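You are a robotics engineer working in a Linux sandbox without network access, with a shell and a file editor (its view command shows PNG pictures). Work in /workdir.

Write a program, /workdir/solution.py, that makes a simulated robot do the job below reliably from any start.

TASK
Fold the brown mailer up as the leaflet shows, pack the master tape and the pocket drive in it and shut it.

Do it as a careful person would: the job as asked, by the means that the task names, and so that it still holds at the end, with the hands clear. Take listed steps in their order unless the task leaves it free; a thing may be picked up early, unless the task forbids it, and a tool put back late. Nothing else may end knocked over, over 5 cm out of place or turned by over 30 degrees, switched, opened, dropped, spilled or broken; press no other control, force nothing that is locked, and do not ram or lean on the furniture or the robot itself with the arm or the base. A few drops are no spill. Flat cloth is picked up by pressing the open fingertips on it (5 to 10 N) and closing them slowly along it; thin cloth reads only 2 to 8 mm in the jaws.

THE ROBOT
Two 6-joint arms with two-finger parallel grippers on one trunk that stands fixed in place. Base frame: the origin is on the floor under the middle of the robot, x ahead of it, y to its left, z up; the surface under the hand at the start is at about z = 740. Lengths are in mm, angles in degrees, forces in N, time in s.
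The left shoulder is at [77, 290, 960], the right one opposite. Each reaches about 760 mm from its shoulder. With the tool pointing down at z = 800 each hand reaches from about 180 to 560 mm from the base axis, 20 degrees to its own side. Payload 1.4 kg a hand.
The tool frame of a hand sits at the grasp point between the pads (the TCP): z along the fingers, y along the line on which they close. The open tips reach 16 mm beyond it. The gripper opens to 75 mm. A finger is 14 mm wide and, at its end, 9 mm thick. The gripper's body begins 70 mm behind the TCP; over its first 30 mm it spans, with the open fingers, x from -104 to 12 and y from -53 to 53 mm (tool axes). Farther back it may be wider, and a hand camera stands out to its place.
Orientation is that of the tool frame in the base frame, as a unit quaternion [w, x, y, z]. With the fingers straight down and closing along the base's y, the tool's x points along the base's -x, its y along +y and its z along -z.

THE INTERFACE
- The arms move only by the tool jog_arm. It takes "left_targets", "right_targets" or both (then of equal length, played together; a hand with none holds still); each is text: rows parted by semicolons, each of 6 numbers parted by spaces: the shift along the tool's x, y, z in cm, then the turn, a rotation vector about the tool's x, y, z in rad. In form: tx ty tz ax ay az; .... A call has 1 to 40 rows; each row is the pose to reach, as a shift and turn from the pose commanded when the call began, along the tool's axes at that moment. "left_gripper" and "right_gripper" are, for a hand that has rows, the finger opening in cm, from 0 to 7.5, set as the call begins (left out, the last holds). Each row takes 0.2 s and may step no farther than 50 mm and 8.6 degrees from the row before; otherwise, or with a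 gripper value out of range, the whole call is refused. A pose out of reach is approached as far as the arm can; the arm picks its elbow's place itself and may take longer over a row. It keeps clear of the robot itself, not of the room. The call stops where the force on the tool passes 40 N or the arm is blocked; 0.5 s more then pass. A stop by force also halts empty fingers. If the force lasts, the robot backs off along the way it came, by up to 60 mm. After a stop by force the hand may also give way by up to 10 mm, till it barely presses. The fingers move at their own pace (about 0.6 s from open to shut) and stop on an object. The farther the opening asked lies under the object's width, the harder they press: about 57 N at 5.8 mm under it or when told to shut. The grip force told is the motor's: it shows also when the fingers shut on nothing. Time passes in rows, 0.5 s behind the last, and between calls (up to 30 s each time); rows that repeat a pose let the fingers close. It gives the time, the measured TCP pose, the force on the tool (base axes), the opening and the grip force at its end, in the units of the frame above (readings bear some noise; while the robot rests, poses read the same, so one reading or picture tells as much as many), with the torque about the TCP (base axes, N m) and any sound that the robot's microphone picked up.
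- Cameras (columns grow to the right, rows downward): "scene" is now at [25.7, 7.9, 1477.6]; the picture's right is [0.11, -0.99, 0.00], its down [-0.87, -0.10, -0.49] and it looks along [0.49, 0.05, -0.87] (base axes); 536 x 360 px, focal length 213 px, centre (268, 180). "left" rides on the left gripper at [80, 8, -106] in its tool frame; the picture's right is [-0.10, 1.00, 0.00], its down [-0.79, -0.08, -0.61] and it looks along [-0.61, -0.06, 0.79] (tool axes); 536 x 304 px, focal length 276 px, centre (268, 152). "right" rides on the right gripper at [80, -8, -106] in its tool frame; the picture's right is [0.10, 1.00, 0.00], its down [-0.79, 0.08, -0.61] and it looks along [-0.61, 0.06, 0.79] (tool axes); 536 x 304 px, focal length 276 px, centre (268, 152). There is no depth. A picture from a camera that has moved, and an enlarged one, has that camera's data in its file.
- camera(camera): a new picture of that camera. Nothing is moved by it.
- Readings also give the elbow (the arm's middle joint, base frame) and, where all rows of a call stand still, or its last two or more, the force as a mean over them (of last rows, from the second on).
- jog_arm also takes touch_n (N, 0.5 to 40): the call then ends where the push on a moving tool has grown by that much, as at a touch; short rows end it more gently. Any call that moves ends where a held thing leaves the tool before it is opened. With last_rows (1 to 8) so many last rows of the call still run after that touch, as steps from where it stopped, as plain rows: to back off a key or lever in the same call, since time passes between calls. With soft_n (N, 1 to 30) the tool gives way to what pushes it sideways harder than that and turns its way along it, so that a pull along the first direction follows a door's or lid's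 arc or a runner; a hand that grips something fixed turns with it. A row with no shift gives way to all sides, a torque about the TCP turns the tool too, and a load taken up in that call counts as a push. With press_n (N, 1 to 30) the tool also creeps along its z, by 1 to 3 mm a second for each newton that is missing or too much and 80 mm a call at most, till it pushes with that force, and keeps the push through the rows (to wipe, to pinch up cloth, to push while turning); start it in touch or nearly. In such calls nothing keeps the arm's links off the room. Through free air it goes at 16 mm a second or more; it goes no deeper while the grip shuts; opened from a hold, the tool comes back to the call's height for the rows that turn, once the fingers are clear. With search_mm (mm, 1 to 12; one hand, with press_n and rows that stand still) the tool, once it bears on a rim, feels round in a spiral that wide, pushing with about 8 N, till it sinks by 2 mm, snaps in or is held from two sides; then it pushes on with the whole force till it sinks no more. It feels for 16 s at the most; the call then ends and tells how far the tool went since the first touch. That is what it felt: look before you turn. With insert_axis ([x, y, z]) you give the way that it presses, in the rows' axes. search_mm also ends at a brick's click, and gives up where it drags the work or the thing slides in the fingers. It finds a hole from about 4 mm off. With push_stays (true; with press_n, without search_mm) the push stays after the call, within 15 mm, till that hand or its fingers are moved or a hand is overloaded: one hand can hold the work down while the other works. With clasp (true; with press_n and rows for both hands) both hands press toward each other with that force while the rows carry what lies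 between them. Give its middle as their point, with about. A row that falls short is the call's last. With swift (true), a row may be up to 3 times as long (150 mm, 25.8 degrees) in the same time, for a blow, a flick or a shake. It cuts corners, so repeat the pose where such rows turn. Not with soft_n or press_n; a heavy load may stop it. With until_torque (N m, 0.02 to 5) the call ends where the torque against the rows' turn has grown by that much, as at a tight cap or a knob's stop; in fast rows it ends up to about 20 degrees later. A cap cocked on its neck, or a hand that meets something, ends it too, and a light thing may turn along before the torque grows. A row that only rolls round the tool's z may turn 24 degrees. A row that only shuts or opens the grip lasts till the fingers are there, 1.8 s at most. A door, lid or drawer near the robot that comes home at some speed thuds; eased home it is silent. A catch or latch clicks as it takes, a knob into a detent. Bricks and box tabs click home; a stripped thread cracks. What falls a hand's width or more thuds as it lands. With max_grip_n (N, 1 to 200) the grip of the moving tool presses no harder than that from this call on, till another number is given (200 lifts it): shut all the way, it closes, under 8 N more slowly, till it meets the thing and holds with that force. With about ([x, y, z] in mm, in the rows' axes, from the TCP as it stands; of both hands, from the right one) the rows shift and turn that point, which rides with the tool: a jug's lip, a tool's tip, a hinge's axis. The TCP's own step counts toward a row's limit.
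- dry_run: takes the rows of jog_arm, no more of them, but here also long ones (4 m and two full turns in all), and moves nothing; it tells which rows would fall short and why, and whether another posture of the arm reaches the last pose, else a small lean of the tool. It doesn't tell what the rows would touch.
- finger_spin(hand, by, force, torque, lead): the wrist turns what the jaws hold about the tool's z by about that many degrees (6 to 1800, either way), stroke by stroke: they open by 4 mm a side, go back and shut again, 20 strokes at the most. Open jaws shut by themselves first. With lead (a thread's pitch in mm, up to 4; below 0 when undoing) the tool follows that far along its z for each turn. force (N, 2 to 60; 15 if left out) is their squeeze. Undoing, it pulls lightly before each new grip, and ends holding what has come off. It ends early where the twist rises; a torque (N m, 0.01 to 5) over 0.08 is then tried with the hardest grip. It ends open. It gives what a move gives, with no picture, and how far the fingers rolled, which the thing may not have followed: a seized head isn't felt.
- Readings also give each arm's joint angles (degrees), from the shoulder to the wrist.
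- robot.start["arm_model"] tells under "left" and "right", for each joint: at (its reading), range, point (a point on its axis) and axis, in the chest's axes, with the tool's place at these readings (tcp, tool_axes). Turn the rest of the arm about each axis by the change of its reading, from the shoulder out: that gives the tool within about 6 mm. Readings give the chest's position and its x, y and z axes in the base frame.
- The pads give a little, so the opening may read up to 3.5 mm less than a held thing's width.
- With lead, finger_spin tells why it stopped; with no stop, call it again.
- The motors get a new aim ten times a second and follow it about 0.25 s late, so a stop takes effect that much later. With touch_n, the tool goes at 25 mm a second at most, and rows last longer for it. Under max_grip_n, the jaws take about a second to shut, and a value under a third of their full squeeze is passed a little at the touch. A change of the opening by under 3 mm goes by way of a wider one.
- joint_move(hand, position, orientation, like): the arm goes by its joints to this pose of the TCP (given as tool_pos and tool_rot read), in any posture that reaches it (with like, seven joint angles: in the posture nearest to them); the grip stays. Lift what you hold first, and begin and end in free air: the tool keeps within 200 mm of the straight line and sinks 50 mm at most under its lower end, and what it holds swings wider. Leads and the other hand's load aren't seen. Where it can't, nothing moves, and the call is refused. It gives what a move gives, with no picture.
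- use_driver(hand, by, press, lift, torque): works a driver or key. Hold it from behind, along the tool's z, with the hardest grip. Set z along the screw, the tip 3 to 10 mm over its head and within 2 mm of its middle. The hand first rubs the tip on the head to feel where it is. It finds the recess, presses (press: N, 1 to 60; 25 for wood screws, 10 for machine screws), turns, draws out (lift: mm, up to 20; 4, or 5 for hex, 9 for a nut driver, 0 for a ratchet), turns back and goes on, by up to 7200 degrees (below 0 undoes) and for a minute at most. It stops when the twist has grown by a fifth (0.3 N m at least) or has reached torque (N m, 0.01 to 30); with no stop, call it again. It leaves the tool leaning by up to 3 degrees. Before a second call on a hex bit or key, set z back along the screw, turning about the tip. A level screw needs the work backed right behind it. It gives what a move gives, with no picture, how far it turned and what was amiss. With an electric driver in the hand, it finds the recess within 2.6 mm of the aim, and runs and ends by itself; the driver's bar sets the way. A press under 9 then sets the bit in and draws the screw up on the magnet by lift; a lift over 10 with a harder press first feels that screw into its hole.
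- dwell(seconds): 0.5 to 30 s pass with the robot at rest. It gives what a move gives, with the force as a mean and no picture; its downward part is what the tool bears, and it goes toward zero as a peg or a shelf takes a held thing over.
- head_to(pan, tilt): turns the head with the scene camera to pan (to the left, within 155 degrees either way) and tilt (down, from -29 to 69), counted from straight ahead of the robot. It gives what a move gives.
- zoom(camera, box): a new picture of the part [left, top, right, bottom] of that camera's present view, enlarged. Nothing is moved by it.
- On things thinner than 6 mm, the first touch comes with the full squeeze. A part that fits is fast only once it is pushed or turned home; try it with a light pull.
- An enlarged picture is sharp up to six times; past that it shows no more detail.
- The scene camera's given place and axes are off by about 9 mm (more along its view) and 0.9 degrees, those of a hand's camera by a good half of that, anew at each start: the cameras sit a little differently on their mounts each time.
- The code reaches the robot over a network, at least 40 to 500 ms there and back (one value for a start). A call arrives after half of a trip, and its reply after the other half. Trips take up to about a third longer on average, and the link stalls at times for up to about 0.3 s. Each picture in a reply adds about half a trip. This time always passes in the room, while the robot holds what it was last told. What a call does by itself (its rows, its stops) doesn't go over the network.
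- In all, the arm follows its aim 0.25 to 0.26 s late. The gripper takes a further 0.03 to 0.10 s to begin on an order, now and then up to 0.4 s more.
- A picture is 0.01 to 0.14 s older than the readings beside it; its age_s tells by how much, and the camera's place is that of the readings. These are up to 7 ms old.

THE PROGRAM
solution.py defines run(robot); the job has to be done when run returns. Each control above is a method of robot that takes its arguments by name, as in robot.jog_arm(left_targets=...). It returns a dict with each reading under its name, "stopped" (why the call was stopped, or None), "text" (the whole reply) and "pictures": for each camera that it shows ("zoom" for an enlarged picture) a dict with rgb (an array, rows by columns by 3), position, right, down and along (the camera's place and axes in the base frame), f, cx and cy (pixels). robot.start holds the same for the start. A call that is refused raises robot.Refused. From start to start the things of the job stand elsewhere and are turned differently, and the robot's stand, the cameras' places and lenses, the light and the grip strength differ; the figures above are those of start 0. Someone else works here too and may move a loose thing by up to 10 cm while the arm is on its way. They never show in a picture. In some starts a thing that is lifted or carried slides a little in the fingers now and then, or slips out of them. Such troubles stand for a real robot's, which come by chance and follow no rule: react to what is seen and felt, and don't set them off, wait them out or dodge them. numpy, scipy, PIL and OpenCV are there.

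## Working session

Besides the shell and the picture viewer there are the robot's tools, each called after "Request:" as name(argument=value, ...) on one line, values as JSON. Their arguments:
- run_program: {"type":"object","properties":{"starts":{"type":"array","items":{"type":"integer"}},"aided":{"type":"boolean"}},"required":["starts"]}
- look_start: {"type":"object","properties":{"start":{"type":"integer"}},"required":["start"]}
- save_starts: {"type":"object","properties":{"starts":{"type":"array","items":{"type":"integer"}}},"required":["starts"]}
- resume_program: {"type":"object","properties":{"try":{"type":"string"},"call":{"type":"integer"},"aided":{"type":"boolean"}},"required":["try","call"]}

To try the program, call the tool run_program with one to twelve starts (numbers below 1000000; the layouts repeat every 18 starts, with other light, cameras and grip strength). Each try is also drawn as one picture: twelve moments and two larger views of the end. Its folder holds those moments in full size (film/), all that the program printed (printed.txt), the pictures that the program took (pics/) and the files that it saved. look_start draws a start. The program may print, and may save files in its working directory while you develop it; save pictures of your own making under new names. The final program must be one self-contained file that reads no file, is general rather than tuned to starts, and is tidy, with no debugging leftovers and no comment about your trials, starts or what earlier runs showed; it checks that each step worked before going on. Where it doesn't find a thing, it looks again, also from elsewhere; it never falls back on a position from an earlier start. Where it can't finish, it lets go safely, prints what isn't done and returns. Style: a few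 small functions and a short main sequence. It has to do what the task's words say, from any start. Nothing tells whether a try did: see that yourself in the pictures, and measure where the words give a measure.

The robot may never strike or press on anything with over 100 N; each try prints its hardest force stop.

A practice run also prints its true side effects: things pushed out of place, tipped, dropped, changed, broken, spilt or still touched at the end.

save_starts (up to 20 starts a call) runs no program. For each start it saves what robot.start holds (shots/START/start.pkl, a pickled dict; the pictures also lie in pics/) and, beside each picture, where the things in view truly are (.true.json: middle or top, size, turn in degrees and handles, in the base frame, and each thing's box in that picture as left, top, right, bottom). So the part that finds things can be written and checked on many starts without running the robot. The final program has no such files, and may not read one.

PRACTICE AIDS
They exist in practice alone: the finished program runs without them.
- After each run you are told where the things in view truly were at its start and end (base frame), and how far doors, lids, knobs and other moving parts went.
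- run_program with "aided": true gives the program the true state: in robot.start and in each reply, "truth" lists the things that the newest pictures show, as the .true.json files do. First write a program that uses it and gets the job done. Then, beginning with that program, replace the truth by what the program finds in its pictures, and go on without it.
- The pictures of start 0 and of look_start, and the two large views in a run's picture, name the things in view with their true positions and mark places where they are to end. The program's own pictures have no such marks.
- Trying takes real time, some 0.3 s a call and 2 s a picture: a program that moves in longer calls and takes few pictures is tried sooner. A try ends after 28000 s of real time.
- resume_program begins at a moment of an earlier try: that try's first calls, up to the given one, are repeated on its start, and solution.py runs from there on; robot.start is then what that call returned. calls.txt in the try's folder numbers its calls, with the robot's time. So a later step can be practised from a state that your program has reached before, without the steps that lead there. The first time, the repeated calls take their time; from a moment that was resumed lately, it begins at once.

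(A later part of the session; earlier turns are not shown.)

```bash
cd /workdir && cat src/x_dev.py; cat dev/log.sh; cat dev/pk.py; ls runs/050_start4; tail -120 runs/050_start4/log.txt | cut -c1-220
```

```text
# ---- development helpers (truth based)
import pickle
np.set_printoptions(precision=1, suppress=True, linewidth=200)
TRUTH, MARGIN, MARKS, CALLS = {}, {}, {}, [0]
def SIM(r): return type(r).__name__ == 'Sim'
import builtins
def print(*a): builtins.print(*a, file=LOG or None, flush=True)
LOG = None
VAR = 0
def say(*a): print(*a)
def ini(n): return ''.join(w[0] for w in n.split())
_note = Hands.note
def _dev_note(self, reply):
    CALLS[0] += 1
    for t in TRUTH.values(): t['old'] = 1
    for t in reply.get('truth') or []:
        TRUTH[t['name'].replace('brown mailer ', '')] = dict(t)
    self.last = reply if 'time_s' in reply else getattr(self, 'last', {})
    if reply.get('stopped'): print('STOPPED', reply['stopped'])
    for line in reply['text'].split('\n'):
        if not line.startswith(('time_s', 'left_', 'right_', 'chest', 'head pan', 'stops so', 'stopped', 'picture', 'left joints allow', 'right joints allow')) and line.strip() and not reply.get('pictures'): print('  TEXT#%d' % CALLS[0], line[:330])
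    return _note(self, reply)
Hands.note = _dev_note
def _dev_check(self, arm, q, miss):
    m = np.degrees(np.minimum(q - arm.limits[0], arm.limits[1] - q))
    if miss > 1 and miss >= MARGIN.get(arm.name, (0,))[0]: MARGIN[arm.name] = (round(miss), np.degrees(q).round().astype(int).tolist())
    if miss > 25: raise Failed('a pose is out of reach of the %s hand' % arm.name)
Hands.check = _dev_check
_loaded = Arm.loaded
def _dev_loaded(self, pose, push, q):
    out = _loaded(self, pose, push, q); t = np.degrees(self.forward(out[1])[1][:3].T @ push / 1000 / STIFFNESS)
    if np.abs(t).max() > 13.5: MARGIN['trail ' + self.name] = max(MARGIN.get('trail ' + self.name, 0), round(float(np.abs(t).max()), 1))
    return out
Arm.loaded = _dev_loaded
def tru(k):
    for n, t in TRUTH.items():
        if ini(n) == k and 'now' in t: return ('%.1f%s' if k.endswith('wt') else '%.0f%s') % (t['now'], '?' if 'old' in t else '')
    return '-'
def report(job, tag, names='', *sides):
    m = TRUTH.get('brown mailer'); r = job.robot
    s = '%-9s #%d t=%.0f ' % (tag, CALLS[0], job.hands.last.get('time_s', 0))
    if m: s += 'box %s %.0f/%s%s ' % (np.round(m['centre']).astype(int), m['yaw'], m['tilt'], '?' if 'old' in m else '')
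    s += ' '.join('%s=%s' % (k, tru(k)) for k in names.split())
    for side in sides:
        a = job.hands.arm[side]; s += ' %s %s F %s op %.1f' % (a.name[0].upper(), job.now(side).p, job.box.R.T @ a.force(), a.opening)
        if tag.startswith(('rock', 'stroke')): s += ' g %s lean %.1f' % (job.hands.last.get(a.name + '_grasp_force'), np.degrees(np.arcsin(job.now(side).R[2, 1])))
    if MARGIN: s += ' LIMIT %s' % MARGIN; MARGIN.clear()
    if SIM(r):
        if getattr(r, 'guard', (99,))[0] < 25: s += ' GUARD %.0f %s' % r.guard
        r.guard = (99, '')
        if r.hits: s += ' HITS ' + ', '.join('%s|%s %.0f' % (*k, v) for k, v in r.hits.items()); r.hits = {}
        if getattr(r, 'near', 0): s += ' NEAR ' + ' '.join('%s|%s' % k + ('' if k[0][2:] == 'f' else ':%.0f' % v) for k, v in sorted(r.near.items())); r.near = {}
        if getattr(r, 'showc', 0): s += ' C ' + ', '.join('%s|%s %.1f' % (*k, v) for k, v in r.contacts().items())
        if getattr(r, 'auto', 0): r.snap(tag)
    if not (SIM(r) and getattr(r, 'quiet', 0)): print(s)
def looked(job, picture=None):
    m = TRUTH.get('brown mailer')
    s = 'look      #%d fit %.2f box %s %.1f' % (CALLS[0], job.fit, job.box.p, job.box.yaw)
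    if m and 'old' not in m: job.off = vec(*(job.box.p[:2] - m['centre'][:2]), job.box.p[2] - 740)
    if m: s += ' err %s %.1f tilt %s' % (job.box.p[:2] - m['centre'][:2], wrap(job.box.yaw - m['yaw']), m['tilt'])
    if not (SIM(job.robot) and getattr(job.robot, 'quiet', 0)): print(s, ' '.join('%s=%.0f(%s)' % (ini(n), a, tru(ini(n))) for n, a in job.angle.items() if abs(a) > 4))
    if picture is not None:
        frames = picture.seen(job.panels()); im = np.uint8(picture.rgb[..., ::-1] * (.8 + .2 * picture.free[..., None]))
        for u, v in Edges(picture, frames).pixels(frames): im[int(round(v)) % 360, int(round(u)) % 536] = (0, 255, 0)
        cv2.imwrite('look%03d.png' % CALLS[0], im)
        pickle.dump((picture.rgb.astype(np.uint8), picture.free.astype(np.uint8), picture.camera.p, picture.camera.R, picture.f, picture.centre, job.box.p, job.box.R, job.angle, {k: dict(v) for k, v in TRUTH.items()}), open('look%03d.pkl' % CALLS[0], 'wb'))
_hinit = Hands.__init__
def _dev_init(self, robot):
    robot.start.setdefault('arm_model', MODEL)
    robot.start.setdefault('chest position', [0, 0, 960]); robot.start.setdefault('chest axes', np.eye(3))
    global LOG
    if not SIM(robot): LOG = open('log.txt', 'w')
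    _hinit(self, robot); self.last = robot.start
Hands.__init__ = _dev_init
def shot(job, point=(0, 0, 30), rad=150):
    if not SIM(job.robot): job.scene_picture(job.box(vec(*point) + CUBE * (rad, rad, 0)))
def hshot(job, side):
    if not SIM(job.robot): keep(job, job.hand_picture(side), 'hand')
def _pack(v): return ('F', v.p.tolist(), v.R.tolist()) if isinstance(v, Frame) else ('A', v.tolist()) if isinstance(v, np.ndarray) else ('D', {k: _pack(x) for k, x in v.items()}) if isinstance(v, dict) else ('V', float(v) if isinstance(v, np.floating) else v)
def _unpack(v): return Frame(*v[1:]) if v[0] == 'F' else np.array(v[1]) if v[0] == 'A' else {k: _unpack(x) for k, x in v[1].items()} if v[0] == 'D' else v[1]
def state(job):
    return _pack(dict(calls=CALLS[0], job={k: v for k, v in vars(job).items() if k not in ('robot', 'hands', 'scene', 'views', 'gripping', 'table')},
                      scene=job.scene and dict(camera=job.scene.camera, f=job.scene.f, centre=job.scene.centre),
                      arms={s: {k: getattr(a, k) for k in ('sent', 'aim', 'push', 'offset', 'shift', 'mount')} for s, a in job.hands.arm.items()}))
def mark(job, name):
    if SIM(job.robot): pickle.dump((job.robot.save(), state(job)), open(f'/workdir/loc/{name}.pkl', 'wb')); return
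    MARKS[name] = state(job); pickle.dump(MARKS, open('marks.pkl', 'wb')); print('MARK', name, CALLS[0])
def resumed(robot, st):
    job = Job(robot); st = _unpack(st); vars(job).update(st['job']); CALLS[0] = st['calls']
    for s, d in st['arms'].items(): vars(job.hands.arm[s]).update(d)
    if st['scene']: job.scene = Picture.__new__(Picture); vars(job.scene).update(st['scene'])
    return job
def saw(job, picture, name, score, item):
    t = TRUTH.get(name); s = 'saw       #%d %s %.2f %s %.0f' % (CALLS[0], name, score, item.p, item.yaw)
    if t: s += ' err %s %.0f tilt %s%s' % (item.p[:2] - t['centre'][:2], wrap(2 * (item.yaw - t['yaw'])) / 2, t['tilt'], '?' if 'old' in t else '')
    print(s); keep(job, picture, 'item')
def keep(job, picture, tag):
    if not SIM(job.robot): pickle.dump((picture.rgb.astype(np.uint8), picture.free.astype(np.uint8), picture.camera.p, picture.camera.R, picture.f, picture.centre, job.box.p, job.box.R, job.angle, {k: dict(v) for k, v in TRUTH.items()}), open('%s%03d.pkl' % (tag, CALLS[0]), 'wb'))
def start_up(robot):
    if STATE: return resumed(robot, STATE)
    if SIM(robot): return resume(robot, os.environ['M']) if 'M' in os.environ else fresh(robot)
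    job = Job(robot)
    survey(job)
    look(job); keep(job, job.scene, 'scene')
    pickle.dump(vars(job.table), open('table.pkl', 'wb'))
    return job
def run(robot):
    job = None
    try: job = start_up(robot); main(job); print('DONE')
    except (Failed, robot.Refused) as e:
        print('GAVE UP', type(e).__name__, e)
        if job: withdraw(job)
#!/bin/bash
# usage: dev/log.sh RUN [grep -v pattern] [width]
for d in /workdir/runs/$1*; do echo "== $(basename $d)"; grep -Ev "^(view|calibrated|scene|away|MARK${2:+|$2})" $d/log.txt | sed -E 's/ +/ /g; s/\[ /[/g; s/box \[([0-9]+ -?[0-9]+) [0-9]+\]/[\1]/; s/ op -?0\.[0-9]//g; s/([0-9])\.[0-9]?([] ])/\1\2/g' | cut -c1-${3:-200}; done
import pickle,glob,sys,cv2,numpy as np
# usage: pk.py RUN pattern cols scale [first last]
fs=sorted(glob.glob(f'/workdir/runs/{sys.argv[1]}*/{sys.argv[2]}*.pkl')); cols=int(sys.argv[3]); k=float(sys.argv[4])
if len(sys.argv)>5: fs=[f for f in fs if int(sys.argv[5])<=int(f[-7:-4])<=int(sys.argv[6])]
ims=[]
for f in fs:
    d=pickle.load(open(f,'rb')); im=np.ascontiguousarray(d[0][...,::-1]); im=np.uint8(255*(im/255.)**.8); im=cv2.resize(im,None,fx=k,fy=k,interpolation=cv2.INTER_AREA)
    cv2.putText(im,f[-7:-4],(3,14),0,.5,(0,255,255)); ims.append(im)
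H=max(i.shape[0] for i in ims); ims=[np.pad(i,((0,H-i.shape[0]),(0,0),(0,0))) for i in ims]; ims+=[ims[0]*0]*(-len(ims)%cols)
cv2.imwrite('/workdir/pics/s.png',np.vstack([np.hstack(ims[i:i+cols]) for i in range(0,len(ims),cols)]))
calls.txt
film
film.png
item036.pkl
item045.pkl
item054.pkl
item270.pkl
item272.pkl
item275.pkl
item283.pkl
item285.pkl
item293.pkl
item295.pkl
item298.pkl
item308.pkl
item309.pkl
item311.pkl
item314.pkl
item324.pkl
log.txt
look034.pkl
look034.png
look043.pkl
look043.png
look052.pkl
look052.png
look061.pkl
look061.png
look073.pkl
look073.png
look083.pkl
look083.png
look087.pkl
look087.png
look098.pkl
look098.png
look105.pkl
look105.png
look116.pkl
look116.png
look128.pkl
look128.png
look147.pkl
look147.png
look162.pkl
look162.png
look181.pkl
look181.png
look187.pkl
look187.png
look194.pkl
look194.png
look217.pkl
look217.png
look229.pkl
look229.png
look239.pkl
look239.png
look246.pkl
look246.png
look269.pkl
look269.png
look282.pkl
look282.png
look292.pkl
look292.png
look307.pkl
look307.png
look323.pkl
look323.png
look330.pkl
look330.png
look342.pkl
look342.png
look348.pkl
look348.png
look365.pkl
look365.png
look371.pkl
look371.png
look385.pkl
look385.png
look404.pkl
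look404.png
look421.pkl
look421.png
look439.pkl
look439.png
look440.pkl
look440.png
marks.pkl
pics
printed.txt
scene034.pkl
solution.py
table.pkl
shut      #201 t=531 box [381  10 741] -92/0 row=90 rwt=67.8 riw=112 fw=85 bw=84 R [ 79.  -10.3  20.5] F [-0.5  1.6 -2.6] op 8.6
rock 20 0 #205 t=536 box [381  10 741] -93/0 row=90 rwt=70.4 riw=110 R [77.9 -9.8 20.5] F [  0.1  -0.1 -10.7] op 8.8 g 27.1 lean 0.5
rock 20 4 #206 t=537 box [381  10 742] -93/1 row=90 rwt=74.0 riw=106 R [ 77.8 -11.6  20.8] F [  1.5   0.8 -11.5] op 9.7 g 32.2 lean -2.9
  TEXT#207 heard: click
rock 20 9 #207 t=539 box [381  10 742] -93/1 row=90 rwt=80.1 riw=100 R [ 79.4 -11.9  20.5] F [  2.4   1.  -11.5] op 12.8 g 23.1 lean -7.2
shut      #210 t=543 box [380  11 742] -93/0 row=90 rwt=79.3 riw=100 fw=85 bw=83 R [79.9 -9.  20.7] F [ 0.1 -0.5  0.8] op 15.1
look      #217 fit 0.97 box [376.8  16.3 740.9] -92.4 err [-4.2  6.3] 0.6 tilt 0 fw=84(85?) bw=82(83?) rfe=93(89) rbe=84(89?) row=88(90) rwt=90(79.3) riw=90(100) lfe=97(97) lbe=74(74) llw=10(8)
carried   #223 t=568 box [388  17 744] -91/2  L [-26.8 -52.3  40.1] F [ 0.1  0.3 -0.4] op 2.3
look      #229 fit 0.95 box [383.2  23.3 740.9] -90.8 err [-3.8  6.3] 0.2 tilt 0 fw=88(89?) bw=82(83?) rfe=96(90) rbe=84(89?) row=88(90) rwt=90(79.3) riw=90(100?) lfe=97(97) lbe=74(74) llw=7(8)
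held      #234 t=587 box [388  17 742] -91/1 fw=89 bw=87 l=3 R [56.9 55.6 91.2] F [ -0.2   0.7 -15.1] op 2.2
flatten   #236 t=592 box [388  17 743] -92/1 llw=-24 l=3 bw=86 L [-105.4   65.9  123. ] F [ 0.1  2.1 -0.7] op 0.2
flat      #237 t=594 box [388  17 743] -92/1 llw=-3 l=3 bw=86 L [-149.5    6.5  139.5] F [-0.1 -0.4  0.7] op 0.2
look      #239 fit 0.95 box [384.5  23.9 740.9] -91.2 err [-3.5  6.9] 0.8 tilt 1 fw=90(89) bw=86(86) rfe=96(90) rbe=84(89) row=88(90) rwt=90(79.3) riw=90(100) lfe=97(97?) lbe=74(74)
touch     #242 t=605 box [388  17 743] -91/1 low=0 L [-215.1  -27.4   -1.3] F [ 5.6 -0.  -3.8] op 0.2 R [56.8 54.7 91.3] F [ -0.1   0.7 -15. ] op 2.2
lift      #243 t=608 box [387  16 742] -90/0 low=40 L [-159.9  -30.2   97.3] F [2.2 0.4 0.6] op 0.2 R [57.  55.4 91.1] F [ -0.2   0.7 -14.9] op 2.2
look      #246 fit 0.95 box [382.8  22.4 740.9] -90.4 err [-4.2  6.4] 0.6 tilt 0 fw=88(89) bw=85(84) rfe=96(89) rbe=84(89) row=88(90) rwt=90(79.3) riw=90(100) lfe=98(97?) lbe=74(74) llw=-5(-3) low=12(13?)
roll 64 22 #248 t=620 box [387  16 742] -91/0 low=69 lwt=8.9 liw=8 fw=89? bw=84 l=4 llw=-3 L [-148.6  -10.3   95.8] F [ 0.5 -0.2  0.1] op 61.3
roll 90 71 #249 t=622 box [387  16 741] -91/0 low=90 lwt=54.1 liw=14 fw=89? bw=84? l=4 llw=-3 L [-78.8  -8.5  74.4] F [ 1.2 -0.1 -3.2] op 61.5
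roll 90 152 #250 t=624 box [387  16 741] -91/0 low=90 lwt=92.7 liw=69 fw=89 bw=84? l=4 llw=-3? L [-91.  -12.3  28.2] F [-2.  -0.3 -2.7] op 61.6
deep      #252 t=626 box [387  16 742] -91/0 low=88 lwt=89.6 liw=61 fw=89 bw=84? L [-73.  -10.3  23.6] F [-0.7  1.5 -2.6] op 45.9
shut      #253 t=628 box [387  16 741] -91/0 low=90 lwt=68.8 liw=111 fw=89 bw=84? L [-77.5  -9.4  23.1] F [ 0.2  1.3 -2.7] op 8.6
rock 20 0 #257 t=633 box [387  16 741] -91/0 low=90 lwt=70.4 liw=110 L [-77.1  -9.6  23.7] F [ -0.3  -0.3 -12.6] op 8.8 g 28.8 lean 0.0
rock 20 4 #258 t=634 box [387  16 742] -91/0 low=90 lwt=74.2 liw=106 L [-77.6 -10.   24. ] F [ -2.1   0.  -12.5] op 9.7 g 35.4 lean 3.0
  TEXT#259 heard: click
rock 20 9 #259 t=636 box [386  15 742] -90/0 low=90 lwt=80.1 liw=100 L [-78.9 -11.7  23.4] F [ -3.2   0.2 -12.5] op 13.0 g 22.6 lean 7.3
shut      #262 t=641 box [387  15 742] -91/0 low=90 lwt=79.2 liw=100 fw=89 bw=84? L [-76.3  -9.4  21.6] F [-0.1 -0.2  1. ] op 15.8
look      #269 fit 0.95 box [383.   22.1 740.9] -91.1 err [-4.   6.1] -0.1 tilt 0 fw=87(89?) bw=84(84?) rfe=97(89) rbe=84(89?) row=88(90) rwt=90(79.2) riw=90(100?) lfe=98(89) lbe=80(89) low=88(90) lwt=90(79.2) liw=89(100
MARK tray 269
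saw       #270 master tape 0.09 [359.5  11.6 743.9] 92 err [-131.5  255.6] -84 tilt 0
saw       #272 master tape 0.81 [ 486.5 -238.5  740.9] -4 err [-4.5  5.5] -0 tilt 0
saw       #275 master tape 0.65 [ 482.  -239.   740.9] -4 err [-9.  5.] -0 tilt 0
gripped   #277 t=671 box [387  16 741] -91/0  R [258.  105.8   9.4] F [ 0.1 -0.  -1.2] op 0.0
FAILED the master tape is not in the fingers #279 t=675 box [387  16 741] -91/0  R [259.  104.1   9. ] F [ 0.1 -0.1 -0.3] op 75.0 L [-245.7  -78.6  189.6] F [-0.   0.   0.5] op 40.1
look      #282 fit 0.95 box [383.   22.3 740.9] -91.1 err [-4.   6.3] -0.1 tilt 0 fw=87(89?) bw=84(84?) rfe=97(89) rbe=84(89?) row=88(90) rwt=89(79.2) riw=90(100?) lfe=98(89) lbe=81(89) low=88(90) lwt=90(79.2) liw=89(100
saw       #283 master tape 0.09 [359.5  10.8 743.9] 92 err [-131.5  235.8] -86 tilt 0
saw       #285 master tape 0.80 [ 486.5 -220.5  740.9] -4 err [-4.5  4.5] -2 tilt 0
slid master tape #289 t=700 box [387  16 741] -91/0  R [306.4  17.7  12. ] F [ 1.1 -0.7 -5.1] op 0.0 LIMIT {'right': (6, [7, 38, 46, 88, 90, 11])}
look      #292 fit 0.96 box [383.   22.2 740.9] -91.1 err [-4.   6.2] -0.1 tilt 0 fw=87(89?) bw=84(84?) rfe=97(89) rbe=85(89?) row=88(90) rwt=89(79.2) riw=90(100?) lfe=98(89) lbe=81(89) low=88(90) lwt=91(79.2) liw=89(100
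saw       #293 master tape 0.09 [359.5  11.7 743.9] 92 err [-45.5 297.7] -86 tilt 0
saw       #295 master tape 0.83 [ 401.5 -281.5  740.9] -4 err [-3.5  4.5] -1 tilt 0
saw       #298 master tape 0.67 [ 396.  -282.   740.9] -3 err [-9.  4.] 0 tilt 0
gripped   #300 t=724 box [387  16 741] -91/0  R [303.1  19.6   7.1] F [ 0.1 -0.1 -0.6] op 56.3
lowered   #302 t=733 box [387  16 741] -91/0 l=1? fw=89 R [-0.   2.8 21.5] F [-0.3  0.9 -2.9] op 56.3
look      #307 fit 0.94 box [380.6  22.9 740.9] -90.8 err [-3.4  5.9] 0.2 tilt 0 fw=87(88?) bw=83(83?) rfe=97(89) rbe=85(89?) row=88(90) rwt=89(79.2) riw=90(100?) lfe=98(89) lbe=82(89) low=88(90) lwt=91(79.1) liw=88(100)
saw       #308 master tape 0.71 [386.1  24.4 743.9] 88 err [-2.9  6.4] -2 tilt 0
saw       #309 pocket drive 0.03 [390.1  -1.6 760.9] 170 err [ 87.1 357.4] -53 tilt 0
saw       #311 pocket drive 0.78 [ 299.5 -353.5  740.9] -137 err [-3.5  5.5] -0 tilt 0
saw       #314 pocket drive 0.60 [ 294.  -357.   740.9] -138 err [-9.  2.] -2 tilt 0
gripped   #316 t=760 box [384  17 741] -91/0  R [381.  -81.5   6.7] F [ 0.2  0.  -0.7] op 45.3
lowered   #318 t=768 box [384  17 741] -91/0 l=0 fw=88 R [-1.1  1.8 35.1] F [-0.2  0.7 -1.7] op 45.3
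look      #323 fit 0.93 box [380.7  23.  740.9] -90.7 err [-3.3  6. ] 0.3 tilt 0 fw=86(88?) bw=83(83?) rfe=97(89) rbe=85(89?) row=88(90) rwt=89(79.2) riw=90(100?) lfe=98(89) lbe=82(89) low=88(90) lwt=91(79.1) liw=88(100)
saw       #324 pocket drive 0.66 [383.2  25.5 760.9] -88 err [-4.8  7.5] 0 tilt 0
MARK packed 324
clamp     #329 t=788 box [384  16 742] -90/0 bw=85 l=5 tf=-0 llw=-0 L [-59.2  54.1 114.5] F [ -0.1  -1.  -14.2] op 2.1
look      #330 fit 0.96 box [380.   22.6 740.9] -89.6 err [-4.   6.6] 0.4 tilt 0 fw=86(88) bw=87(85) rfe=96(89?) rbe=85(89?) row=88(90?) rwt=89(79.2) riw=90(100?) lfe=98(89) lbe=82(89) llw=-4(-0) low=89(90) lwt=92(79.1) 
tuck 21   #332 t=796 box [382  19 744] -93/3 bw=85 l=11 tf=23 R [ 13.1  69.1 193.1] F [ 1.5 -5.1 -0.6] op 53.7 L [-59.1  59.7 113.6] F [ -1.3   4.7 -13.8] op 2.2 LIMIT {'trail left': 14.6}
tuck 69   #333 t=798 box [382  18 741] -93/0 bw=85 l=8 tf=59 R [ 13.4  50.2 171.6] F [ 1.5 -2.7 -3.4] op 54.2 L [-58.9  57.3 114.4] F [ -0.5   1.3 -13.9] op 2.2 LIMIT {'trail left': 14.0}
tuck 117  #334 t=801 box [383  18 741] -93/0 bw=85 l=7 tf=126 R [ 20.3  47.9 125.9] F [-1.   1.5 -3.7] op 54.3 L [-57.1  55.9 114.4] F [ -1.1  -3.6 -13.3] op 2.2
rest      #336 t=810 box [384  17 742] -92/0 bw=85 l=7 tf=74 R [ 63.7  74.7 224. ] F [ 0.6 -0.2  1. ] op 54.1 L [-57.3  55.9 114.4] F [ -0.9  -3.5 -13.4] op 2.1
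look      #342 fit 0.88 box [380.6  23.  740.9] -90.7 err [-3.4  6. ] 0.3 tilt 0 fw=86(88?) bw=86(85?) tf=38(74) rfe=97(89) rbe=85(89?) row=88(90?) rwt=92(79.2) riw=93(100?) lfe=98(89) lbe=82(89) low=88(90) lwt=92(79.2) 
MARK tuck 342
held      #347 t=831 box [383  17 742] -91/0 bw=85 l=1 tf=74? llw=1 rlw=0? L [-22.9 -54.9  50. ] F [  0.   -0.6 -16. ] op 2.5
look      #348 fit 0.89 box [379.3  23.4 740.9] -90.6 err [-3.7  6.4] 0.4 tilt 1 fw=86(88) bw=85(85) tf=65(74?) rfe=97(89) rbe=87(89?) row=88(90?) rwt=92(79.2) riw=93(100) lfe=98(89) lbe=82(89) low=88(90) lwt=92(79.1) li
wing 20   #350 t=840 box [383  16 744] -91/3 bw=91 l=1? tf=74? llw=1? rlw=28 R [104.1  54.1  96.2] F [ 0.3 -2.6 -0.2] op 51.9 L [-23.6 -53.7  49.9] F [  0.7  -0.5 -16.6] op 2.2
wing 77   #351 t=842 box [383  16 745] -91/4 bw=91? l=-0 tf=74? llw=1? rlw=80 R [77.9 38.2 99.7] F [-0.7 -0.7  0.7] op 52.0 L [-23.1 -54.2  49.9] F [  0.4  -0.5 -16.3] op 2.2
wing 135  #352 t=844 box [383  17 741] -91/0 bw=82 l=-4 tf=74 llw=1? rlw=140 R [ 45.1  72.5 108.3] F [-2.2  1.  -0.1] op 52.0 L [-23.2 -54.   50. ] F [  0.4  -0.6 -16.5] op 2.2
STOPPED stopped in row 1 (right hand): the held thing left the tool; the commanded pose is now the measured one
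pinch     #355 t=849 box [384  16 742] -91/0 bw=82? l=2 tf=46 llw=1? rlw=168 R [ 46.   59.5 106.1] F [-0.4  0.5 -0.1] op 8.5 L [-22.9 -55.1  49.3] F [ -0.1  -0.7 -15.8] op 2.2
rest      #357 t=858 box [384  16 742] -91/0 bw=83 l=2? tf=46? llw=1? rlw=99 R [146.5  50.8 120.5] F [ 0.4 -1.1  0.1] op 52.0 L [-23.9 -53.7  49.4] F [  0.6  -0.6 -16.3] op 2.2
look      #365 fit 0.84 box [378.5  27.7 740.9] -92.9 err [-3.5  6.7] 0.1 tilt 0 fw=84(86?) bw=83(83?) tf=65(59) rfe=96(89) rbe=88(89?) rlw=97(99) row=88(90?) rwt=92(79.0) riw=93(100?) lfe=98(89) lbe=82(89) low=89(90) lw
held      #370 t=882 box [383  22 741] -92/0 bw=83 l=0 tf=59? llw=1? rlw=99 R [ 21.3 -59.   48.2] F [  0.2   0.8 -15.6] op 2.3 LIMIT {'trail right': 13.8}
look      #371 fit 0.86 box [379.1  28.2 740.9] -92.1 err [-3.9  6.2] -0.1 tilt 0 fw=84(86) bw=83(83) tf=64(59?) rfe=96(89) rbe=88(89) rlw=96(99) row=88(90) rwt=92(79.0) riw=93(100) lfe=99(89) lbe=82(89?) low=88(90?) lwt
wing 21   #373 t=891 box [383  22 744] -92/2 bw=83? l=0? tf=59? llw=33 rlw=99 L [-104.7   53.9   95.3] F [ 0.9 -1.6 -0.3] op 52.2 R [ 20.9 -60.3  48.1] F [  0.2   0.9 -15.7] op 2.3
wing 78   #374 t=893 box [383  22 744] -92/3 bw=83? l=-2 tf=59? llw=82 rlw=99? L [-76.9  40.3  99.4] F [ 1.4 -0.   0.9] op 52.6 R [ 21.  -60.3  48.1] F [  0.1   0.9 -15.8] op 2.3
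wing 135  #375 t=895 box [383  22 741] -92/0 bw=82 l=-4 tf=59 llw=138 rlw=99? L [-43.9  70.1 107.4] F [2.1 1.3 0.1] op 52.5 R [ 21.1 -60.1  48.2] F [ -0.1   0.9 -15.8] op 2.3
pinch     #377 t=898 box [383  22 742] -92/0 bw=82 l=5 tf=60 llw=167 rlw=99? L [-45.   58.9 106.3] F [0.8 0.6 0. ] op 9.1 R [ 21.1 -60.1  48.2] F [ -0.1   1.  -15.9] op 2.3
rest      #379 t=907 box [383  21 742] -92/0 bw=82 l=5? tf=60? llw=99 rlw=99 L [-145.5   55.2  122.2] F [ 0.   0.7 -0.6] op 51.6 R [ 21.2 -60.   48.2] F [ -0.2   1.  -16. ] op 2.3
look      #385 fit 0.84 box [379.1  28.2 740.9] -92.0 err [-3.9  7.2] 0.0 tilt 0 fw=84(86?) bw=82(82?) tf=65(60) rfe=96(89) rbe=88(89?) rlw=97(99) row=88(90?) rwt=93(78.6) riw=93(101?) lfe=99(89) lbe=82(89) llw=99(99) lo
MARK wings 385
push 81   #387 t=925 box [383  21 741] -92/0 bw=82 l=4 tf=95 R [ 23.2  73.3 152.8] F [-0.8  0.  -3.1] op 54.0
push 108  #388 t=926 box [383  21 741] -92/0 bw=82 l=6 tf=116 R [ 21.2  66.6 138.8] F [-1.   0.4 -4. ] op 54.0
straddle  #389 t=927 box [383  21 742] -92/0 bw=82 l=2 tf=116 R [ 20.9  64.3 143.2] F [-1.8  1.2 -5.1] op 36.2
free      #390 t=928 box [383  21 741] -92/0 bw=82 l=6 tf=116 llw=99 rlw=99 R [ 22.5  59.4 141. ] F [-0.5  1.  -6.7] op 36.2
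lid 24    #391 t=931 box [383  21 741] -92/0 fw=86 bw=89 l=22 tf=116 llw=99 rlw=99 R [ 24.5  13.5 128.8] F [-0.2  1.4 -5.4] op 36.4
lid 48    #392 t=933 box [383  21 741] -92/0 fw=86 bw=89 l=46 tf=116 llw=99 rlw=99 R [ 23.9 -12.3 108.1] F [ 0.   1.5 -2.5] op 36.4
lid 58    #393 t=935 box [383  21 741] -92/0 fw=86 bw=89 l=55 tf=116 llw=99 rlw=99 R [ 23.6 -20.3  97.7] F [-0.4  1.6 -2.7] op 36.4
lid 70    #394 t=936 box [385  21 741] -92/0 fw=86 bw=89 l=66 tf=115 llw=99 rlw=99 R [ 22.8 -26.9  83.6] F [-0.6  2.  -2.1] op 36.3
let go    #395 t=939 box [381  19 741] -93/0 fw=85 bw=91 l=60 tf=74 llw=98 rlw=99 R [ 25.3 -36.7  97.5] F [-0.5 -0.8 -2.1] op 47.8
home      #396 t=940 box [381  19 741] -93/0 fw=85 bw=91 l=84 tf=43 llw=98 rlw=99 R [ 35.1 -48.2  74.4] F [-1.9 -1.3 -8.9] op 47.8
upright   #399 t=957 box [389  15 741] -99/0 fw=91 bw=91? l=84 tf=66 llw=98 rlw=99 R [ 35.7 -46.1  73.3] F [-1.5 -1.4 -8.5] op 47.9 L [-49.  -54.8  51.1] F [ 2.5  3.4 -2.4] op 0.1
shut      #401 t=962 box [389  15 741] -99/0 fw=91 bw=91? l=52 tf=62 llw=98 rlw=99 R [ 22.6 -42.1 157. ] F [ 0.7 -0.1  1. ] op 47.9
look      #404 fit 0.75 box [385.2  20.8 740.9] -99.4 err [-3.8  5.8] -0.4 tilt 0 fw=83(91?) bw=92(91?) l=56(52?) tf=86(62) rfe=96(90?) rbe=88(90?) rlw=100(99) row=88(90) rwt=93(78.5) riw=94(101?) lfe=98(90) lbe=82(90) l
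push 95   #406 t=975 box [402  13 741] -95/0 bw=91 l=60 tf=76 R [ 18.7 -20.7 110.2] F [-2.2  2.  -2.1] op 53.5
push 108  #407 t=976 box [419  12 741] -90/0 bw=91 l=61 tf=77 R [ 21.7   0.  107. ] F [-1.2  1.6 -1.5] op 54.0
straddle  #408 t=978 box [424  12 741] -89/0 bw=91 l=60 tf=78 R [ 22.1  -0.2 106.6] F [-1.5  1.8 -1.4] op 35.8
free      #409 t=979 box [424  12 741] -89/0 bw=91 l=66 tf=74 llw=98 rlw=99 R [31.  -8.3 90.9] F [-0.8  1.  -1.9] op 35.8
lid 24    #409 t=979 box [424  12 741] -89/0 fw=91 bw=91 l=66 tf=74 llw=98 rlw=99 R [31.  -8.3 90.9] F [-0.8  1.  -1.9] op 35.8
lid 48    #409 t=979 box [424  12 741] -89/0 fw=91 bw=91 l=66 tf=74 llw=98 rlw=99 R [31.  -8.3 90.9] F [-0.8  1.  -1.9] op 35.8
lid 58    #410 t=980 box [424  12 741] -89/0 fw=91 bw=91 l=66 tf=74 llw=98 rlw=99 R [31.3 -8.6 89.7] F [-1.1  1.1 -1.8] op 35.8
lid 70    #411 t=982 box [424  12 741] -89/0 fw=91 bw=91 l=74 tf=74 llw=98 rlw=99 R [ 32.2 -14.1  76.2] F [ 0.2 -0.  -0.1] op 35.8
let go    #412 t=985 box [421  12 741] -90/0 fw=91 bw=91? l=72 tf=74 llw=98 rlw=99 R [ 32.3 -36.8  92.6] F [-0.4 -0.3 -1.4] op 47.8
home      #413 t=986 box [417   7 741] -89/0 fw=91 bw=91? l=85 tf=58 llw=98 rlw=99 R [ 40.8 -43.8  73. ] F [-0.8  0.1 -6.8] op 47.6
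upright   #416 t=1002 box [419   5 741] -91/0 fw=91 bw=91? l=86 tf=56 llw=98 rlw=99 R [ 40.7 -42.8  72.9] F [-0.6  0.  -6.7] op 47.7 L [-44.3 -39.6  63.5] F [ 0.8  1.7 -1.6] op 0.1
shut      #418 t=1008 box [419   6 741] -91/0 fw=91 bw=91? l=53 tf=59 llw=98 rlw=99 R [ 24.7 -36.7 161.7] F [ 0.6 -0.1  0.9] op 47.7
look      #421 fit 0.75 box [414.7  12.  740.9] -90.7 err [-4.3  6. ] 0.3 tilt 0 fw=78(91?) bw=92(91?) l=29(53?) tf=90(59) rfe=97(90) rbe=86(90?) rlw=100(99) row=89(90?) rwt=94(78.5) riw=94(101?) lfe=96(90) lbe=82(90) ll
push 97   #423 t=1019 box [419   6 741] -91/0 bw=91 l=53 tf=59 R [ 21.2   3.1 130.3] F [-0.6  0.2 -0.5] op 54.0
push 108  #424 t=1021 box [419   6 741] -91/0 bw=91 l=53 tf=59 R [ 26.   21.5 118.7] F [ 0.3 -0.3 -0.1] op 54.0
straddle  #425 t=1022 box [419   6 741] -91/0 bw=91 l=53 tf=59 R [ 26.4  21.5 118.7] F [ 0.  -0.1 -0.3] op 36.2
free      #426 t=1024 box [419   6 741] -91/0 bw=91 l=62 tf=59 llw=98 rlw=99 R [37.3  9.9 97.5] F [ 0.1  0.1 -1.4] op 35.7
lid 24    #426 t=1024 box [419   6 741] -91/0 fw=91 bw=91 l=62 tf=59 llw=98 rlw=99 R [37.3  9.9 97.5] F [ 0.1  0.1 -1.4] op 35.7
lid 48    #427 t=1025 box [419   6 741] -91/0 fw=91 bw=91 l=76 tf=59 llw=98 rlw=99 R [37.3 -1.4 90. ] F [-0.4 -0.3 -0.9] op 35.7
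lid 58    #428 t=1027 box [418   6 741] -91/0 fw=91 bw=91 l=83 tf=59 llw=98 rlw=99 R [36.7 -6.6 84.9] F [-1.6  0.7 -2.2] op 35.7
lid 70    #429 t=1028 box [422  13 741] -90/0 fw=91 bw=91 l=85 tf=58 llw=98 rlw=99 R [29.3 -7.8 86.4] F [-1.2  0.9 -3. ] op 35.6
let go    #430 t=1032 box [390   6 741] -101/0 fw=91 bw=91 l=71 tf=59 llw=98 rlw=99 R [ 34.1 -34.1  87.5] F [-0.5 -0.5 -1. ] op 47.8
home      #431 t=1034 box [386   1 741] -100/0 fw=91 bw=91 l=85 tf=59 llw=98 rlw=99 R [ 41.6 -42.   68.2] F [-0.9  0.5 -6.5] op 47.4
upright   #434 t=1049 box [415 -13 741] -109/0 fw=91 bw=91? l=85 tf=61 llw=98 rlw=99 R [ 50.9 -21.8  67.4] F [-3.  -1.5 -7.2] op 47.8 L [-48.4 -44.7  61.4] F [ 4.3  4.1 -5.5] op 0.1
shut      #436 t=1055 box [403   3 741] -115/0 fw=91 bw=91? l=53 tf=61 llw=98 rlw=98 R [ 28.4 -35.2 156.2] F [ 0.5 -0.3  0.9] op 47.8
look      #439 fit 0.30 box [412.4  13.  740.9] -100.5 err [ 9.4 10. ] 14.5 tilt 0 fw=76(91?) bw=91(91?) l=36(53?) tf=88(61) rfe=96(90?) rbe=86(90) rlw=100(98) row=86(90) rwt=94(78.5) riw=94(101) lfe=96(90) lbe=82(90?) l
look      #440 fit 0.93 box [400.2  10.5 740.9] -115.1 err [-2.8  7.5] -0.1 tilt 0 fw=74(91?) bw=92(91?) l=54(53?) tf=79(61) rfe=94(90?) rbe=86(90) rlw=98(98) row=89(90) rwt=94(78.5) riw=95(101) lfe=95(90) lbe=82(90?) ll
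GAVE UP Failed could not shut the lid
```

```bash
cd /workdir && for s in 2 4 5 7 9 10 11 13; do echo "== $s"; grep -E '^(tuck 117|rest  .* tf=.*L|pinch|push|straddle|free|lid [0-9]|let go|home|upright|shut .*tf=|end)' runs/050_start$s/log.txt | head -18 | sed -E 's/ +/ /g; s/\[ /[/g; s/box \[([0-9]+ -?[0-9]+) [0-9]+\]/[\1]/; s/ op -?0\.[0-9]//g; s/([0-9])\.[0-9]?([] ])/\1\2/g; s/ t=[0-9]+//' | grep -E '^(push 108|straddle|free|lid|let go|home|end|pinch)' | cut -c1-130; done
```

```text
== 2
pinch #330 [386 13] -91/0 bw=84? l=4 tf=46 llw=1? rlw=172 R [42 61 107] F [0 0 0] op 7 L [-21 -57 48] F [-0 -0 -14] op 2.1
pinch #350 [385 14] -91/0 bw=83 l=5 tf=58 llw=172 rlw=98? L [-42 59 107 ] F [-1 -0 0] op 7 R [23 -55 48] F [0 -0 -15] op 2.5
push 108 #361 [384 13] -91/0 bw=83 l=5 tf=116 R [21 63 140] F [-1 0 -4] op 53.9
straddle #362 [384 14] -91/2 bw=82 l=5 tf=116 R [20 59 144] F [-1 1 -5] op 36.3
free #363 [384 14] -91/0 bw=82 l=8 tf=116 llw=101 rlw=98 R [20 52 142] F [0 0 -6] op 36.3
lid 24 #364 [384 14] -91/0 fw=85 bw=91 l=25 tf=116 llw=101 rlw=98 R [20 9 127] F [1 0 -4] op 36.4
lid 48 #366 [384 17] -91/0 fw=85 bw=91 l=42 tf=113 llw=101 rlw=98 R [17 -13 112 ] F [1 0 -2 ] op 36.1
lid 58 #367 [388 12] -90/0 fw=85 bw=91 l=53 tf=113 llw=101 rlw=98 R [23 -18 98] F [-0 1 -3] op 36.1
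lid 70 #368 [388 10] -90/0 fw=85 bw=91 l=66 tf=112 llw=101 rlw=98 R [24 -25 81] F [-2 2 -3] op 36.2
let go #369 [387 9] -91/0 fw=83 bw=91 l=63 tf=100 llw=101 rlw=98 R [23 -32 94] F [-0 -2 -1] op 48.5
home #370 [385 8] -91/0 fw=83 bw=91 l=91 tf=88 llw=101 rlw=98 R [38 -56 67] F [-2 -1 -8] op 48.1
== 4
pinch #355 [384 16] -91/0 bw=82? l=2 tf=46 llw=1? rlw=168 R [46 59 106] F [-0 0 -0] op 8 L [-22 -55 49] F [-0 -0 -15] op 2.2
pinch #377 [383 22] -92/0 bw=82 l=5 tf=60 llw=167 rlw=99? L [-45 58 106] F [0 0 0 ] op 9 R [21 -60 48] F [-0 1 -15] op 2.3
push 108 #388 [383 21] -92/0 bw=82 l=6 tf=116 R [21 66 138] F [-1 0 -4 ] op 54.0
straddle #389 [383 21] -92/0 bw=82 l=2 tf=116 R [20 64 143] F [-1 1 -5] op 36.2
free #390 [383 21] -92/0 bw=82 l=6 tf=116 llw=99 rlw=99 R [22 59 141 ] F [-0 1 -6] op 36.2
lid 24 #391 [383 21] -92/0 fw=86 bw=89 l=22 tf=116 llw=99 rlw=99 R [24 13 128] F [-0 1 -5] op 36.4
lid 48 #392 [383 21] -92/0 fw=86 bw=89 l=46 tf=116 llw=99 rlw=99 R [23 -12 108] F [0 1 -2] op 36.4
lid 58 #393 [383 21] -92/0 fw=86 bw=89 l=55 tf=116 llw=99 rlw=99 R [23 -20 97] F [-0 1 -2] op 36.4
lid 70 #394 [385 21] -92/0 fw=86 bw=89 l=66 tf=115 llw=99 rlw=99 R [22 -26 83] F [-0 2 -2] op 36.3
let go #395 [381 19] -93/0 fw=85 bw=91 l=60 tf=74 llw=98 rlw=99 R [25 -36 97] F [-0 -0 -2] op 47.8
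home #396 [381 19] -93/0 fw=85 bw=91 l=84 tf=43 llw=98 rlw=99 R [35 -48 74] F [-1 -1 -8] op 47.8
== 5
pinch #350 [386 26] -90/0 bw=82? l=3 tf=56 llw=1? rlw=168 R [46 59 106] F [-0 0 -0] op 9 L [-22 -55 48] F [0 0 -15] op 2.4
pinch #370 [386 26] -90/0 bw=82 l=4 tf=49 llw=170 rlw=98? L [-43 60 106] F [-0 0 0] op 8 R [25 -55 48] F [0 -0 -15] op 2.3
push 108 #381 [386 26] -90/0 bw=82 l=7 tf=116 R [21 65 143] F [-1 0 -4] op 54.2
straddle #382 [386 26] -90/0 bw=82 l=3 tf=116 R [20 63 147] F [-2 1 -6] op 36.3
free #383 [386 26] -90/0 bw=82 l=6 tf=116 llw=101 rlw=98 R [21 60 146] F [-0 0 -6] op 36.3
lid 24 #384 [386 26] -90/0 fw=85 bw=89 l=28 tf=116 llw=101 rlw=98 R [23 9 128] F [1 1 -4] op 36.5
lid 48 #385 [386 26] -90/0 fw=85 bw=90 l=43 tf=115 llw=100 rlw=98 R [23 -12 112 ] F [0 1 -2] op 36.4
lid 58 #386 [386 26] -90/0 fw=85 bw=91 l=52 tf=114 llw=100 rlw=98 R [23 -21 101] F [-1 1 -3] op 36.4
lid 70 #387 [387 26] -90/0 fw=85 bw=91 l=64 tf=113 llw=100 rlw=98 R [23 -29 85] F [-1 1 -2] op 36.5
let go #388 [383 25] -91/0 fw=83 bw=91 l=60 tf=99 llw=100 rlw=98 R [23 -38 100] F [-0 -1 -2] op 48.3
home #389 [381 23] -91/0 fw=82 bw=91 l=91 tf=88 llw=100 rlw=98 R [37 -56 68] F [-1 -1 -7] op 48.2
== 7
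pinch #354 [386 14] -92/0 bw=84? l=4 tf=43 llw=1? rlw=170 R [42 62 110 ] F [0 -0 0] op 9 L [-23 -57 49] F [-0 -0 -15] op 2.5
pinch #374 [385 15] -92/0 bw=82? l=4 tf=46 llw=172 rlw=100? L [-44 58 109] F [0 0 -0] op 7 R [21 -57 48] F [0 -0 -15] op 2.5
push 108 #385 [385 15] -92/0 bw=83 l=4 tf=116 R [20 62 138] F [-0 0 -3] op 54.0
straddle #386 [385 16] -92/2 bw=83 l=4 tf=116 R [18 60 142] F [-0 0 -4] op 36.4
free #387 [385 16] -92/0 bw=83 l=5 tf=116 llw=99 rlw=100 R [20 54 140] F [-0 1 -6] op 36.6
lid 24 #388 [385 16] -92/0 fw=85 bw=91 l=24 tf=116 llw=99 rlw=100 R [19 8 126] F [1 1 -4] op 36.7
lid 48 #389 [386 16] -92/0 fw=85 bw=91 l=45 tf=116 llw=99 rlw=100 R [19 -13 107] F [1 1 -2] op 36.2
lid 58 #390 [386 16] -92/0 fw=85 bw=91 l=54 tf=116 llw=99 rlw=100 R [19 -20 97] F [-0 1 -2] op 36.2
lid 70 #391 [387 16] -92/0 fw=85 bw=91 l=65 tf=115 llw=99 rlw=100 R [18 -26 82] F [0 1 -2 ] op 36.3
let go #392 [383 15] -93/0 fw=83 bw=91 l=61 tf=99 llw=99 rlw=100 R [19 -33 96] F [0 -1 -1] op 47.7
home #393 [381 13] -93/0 fw=83 bw=91 l=91 tf=88 llw=99 rlw=100 R [33 -51 66] F [-1 -1 -7] op 47.4
== 9
pinch #312 [401 14] -92/0 bw=84? l=4 tf=58 llw=0? rlw=167 R [46 61 106 ] F [0 -0 0] op 8 L [-24 -55 48] F [0 -0 -15] op 2.2
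pinch #332 [400 14] -92/0 bw=83 l=4 tf=51 llw=172 rlw=98? L [-43 58 106] F [-0 -0 0] op 6 R [22 -56 48] F [0 0 -15] op 2.0
push 108 #343 [400 14] -92/0 bw=85 l=6 tf=116 R [19 61 141 ] F [-0 0 -4] op 54.6
straddle #344 [400 14] -92/0 bw=85 l=4 tf=116 R [18 56 145] F [-1 1 -5] op 36.6
free #345 [400 14] -92/0 bw=85 l=9 tf=116 llw=100 rlw=98 R [20 50 142] F [-0 0 -6] op 36.7
lid 24 #346 [401 14] -92/0 fw=85 bw=91 l=25 tf=112 llw=100 rlw=98 R [21 6 129] F [-0 1 -5] op 35.7
lid 48 #347 [401 14] -92/0 fw=85 bw=91 l=48 tf=114 llw=100 rlw=98 R [20 -17 107] F [0 0 -2] op 35.7
lid 58 #348 [401 14] -92/0 fw=85 bw=91 l=56 tf=113 llw=100 rlw=98 R [21 -24 96] F [-0 1 -2] op 35.7
lid 70 #349 [401 14] -92/0 fw=85 bw=91 l=68 tf=111 llw=100 rlw=98 R [20 -31 79] F [-0 1 -1] op 35.8
let go #350 [398 12] -93/0 fw=82 bw=91 l=63 tf=99 llw=100 rlw=98 R [20 -38 96 ] F [0 -1 -2] op 47.8
home #351 [396 11] -93/0 fw=82 bw=91 l=91 tf=88 llw=100 rlw=98 R [33 -57 66] F [-1 -0 -8] op 47.7
== 10
pinch #310 [382 18] -89/0 bw=82? l=4 tf=51 llw=1? rlw=168 R [45 59 109] F [-0 0 -0] op 9 L [-22 -56 48] F [0 0 -15] op 2.2
pinch #330 [383 19] -89/0 bw=82? l=4 tf=48 llw=172 rlw=98? L [-43 60 108] F [-0 -0 0] op 7 R [22 -58 48] F [-0 0 -16 ] op 2.3
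push 108 #341 [383 19] -89/0 bw=82 l=5 tf=116 R [20 63 140] F [-1 0 -4] op 54.0
straddle #342 [383 19] -89/1 bw=82 l=5 tf=116 R [20 58 143] F [-1 1 -5] op 36.0
free #343 [383 19] -89/0 bw=82 l=8 tf=116 llw=99 rlw=98 R [22 51 141] F [-0 1 -6] op 36.4
lid 24 #344 [383 19] -89/0 fw=85 bw=91 l=21 tf=116 llw=99 rlw=98 R [24 8 129] F [-0 1 -6] op 36.9
lid 48 #345 [384 20] -89/0 fw=85 bw=91 l=45 tf=116 llw=99 rlw=98 R [22 -15 108] F [-1 2 -3] op 36.8
lid 58 #346 [386 21] -88/0 fw=85 bw=91 l=56 tf=116 llw=99 rlw=98 R [23 -21 96] F [-0 1 -3] op 36.7
lid 70 #347 [388 22] -88/0 fw=85 bw=91 l=67 tf=116 llw=99 rlw=98 R [22 -26 82] F [-0 2 -2] op 36.4
let go #348 [384 20] -89/0 fw=83 bw=91 l=63 tf=99 llw=99 rlw=98 R [22 -35 96] F [0 -1 -2] op 47.9
home #349 [382 18] -89/0 fw=82 bw=91 l=91 tf=88 llw=99 rlw=98 R [34 -52 67] F [-1 -1 -7] op 47.7
== 11
pinch #321 [390 21] -92/0 bw=82? l=3 tf=55 llw=1? rlw=167 R [45 59 106] F [-0 0 0] op 9 L [-21 -58 48] F [0 0 -15] op 2.0
pinch #344 [387 24] -91/0 bw=82? l=4 tf=45 llw=172 rlw=98? L [-44 59 107] F [0 0 -0] op 7 R [23 -57 47] F [0 -0 -15] op 2.4
push 108 #357 [386 21] -91/0 bw=84 l=5 tf=116 R [20 57 140] F [-0 0 -4] op 53.9
straddle #358 [386 21] -91/1 bw=83 l=4 tf=116 R [19 55 145] F [-1 1 -5] op 36.1
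free #359 [386 21] -91/0 bw=83 l=6 tf=116 llw=99 rlw=98 R [21 49 143] F [-0 0 -6] op 36.1
lid 24 #360 [386 21] -91/0 fw=85 bw=91 l=21 tf=116 llw=99 rlw=98 R [20 10 132 ] F [0 0 -5] op 36.4
lid 48 #361 [386 21] -91/0 fw=85 bw=91 l=45 tf=116 llw=99 rlw=98 R [19 -15 110] F [0 0 -2] op 36.1
lid 58 #363 [389 23] -90/0 fw=85 bw=91 l=53 tf=110 llw=99 rlw=98 R [18 -21 100] F [0 1 -3 ] op 35.8
lid 70 #364 [390 20] -90/0 fw=85 bw=91 l=69 tf=106 llw=99 rlw=98 R [22 -30 81] F [-1 2 -2] op 35.8
let go #365 [386 17] -91/0 fw=82 bw=91 l=65 tf=99 llw=99 rlw=98 R [23 -35 93] F [-0 -1 -2 ] op 48.6
home #366 [384 16] -91/0 fw=82 bw=91 l=91 tf=88 llw=99 rlw=98 R [35 -56 68] F [-2 -0 -10] op 47.8
== 13
pinch #304 [379 20] -91/0 bw=82? l=2 tf=56 llw=0? rlw=168 R [46 60 107] F [-0 0 0] op 8 L [-24 -54 49] F [-0 -0 -15] op 2.2
pinch #326 [377 21] -90/0 bw=82 l=3 tf=46 llw=170 rlw=99? L [-43 62 108] F [-0 -0 -0] op 8 R [23 -57 46] F [-0 0 -16] op 2.4
push 108 #339 [377 21] -90/0 bw=82 l=4 tf=116 R [19 59 139] F [-0 1 -3] op 54.1
straddle #340 [378 21] -90/3 bw=82 l=5 tf=116 R [18 59 144] F [-0 1 -5 ] op 36.1
free #341 [378 21] -90/0 bw=82 l=4 tf=116 llw=100 rlw=99 R [19 52 142] F [-0 0 -6] op 36.1
lid 24 #342 [378 21] -90/0 fw=85 bw=91 l=18 tf=116 llw=100 rlw=99 R [18 12 134] F [-0 1 -6] op 36.3
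lid 48 #343 [378 21] -90/0 fw=85 bw=91 l=43 tf=116 llw=100 rlw=99 R [18 -13 112] F [-0 1 -4] op 36.4
lid 58 #344 [379 21] -90/0 fw=85 bw=91 l=53 tf=116 llw=100 rlw=99 R [17 -21 101] F [-0 2 -3] op 36.4
lid 70 #345 [380 22] -90/0 fw=85 bw=91 l=66 tf=115 llw=100 rlw=99 R [16 -27 85] F [0 1 -2] op 36.3
let go #346 [380 21] -90/0 fw=82 bw=91 l=63 tf=99 llw=100 rlw=99 R [19 -34 97] F [-0 -1 -2] op 48.1
home #347 [378 20] -90/0 fw=82 bw=91 l=91 tf=88 llw=100 rlw=99 R [33 -52 68] F [-1 -0 -8] op 47.9
```

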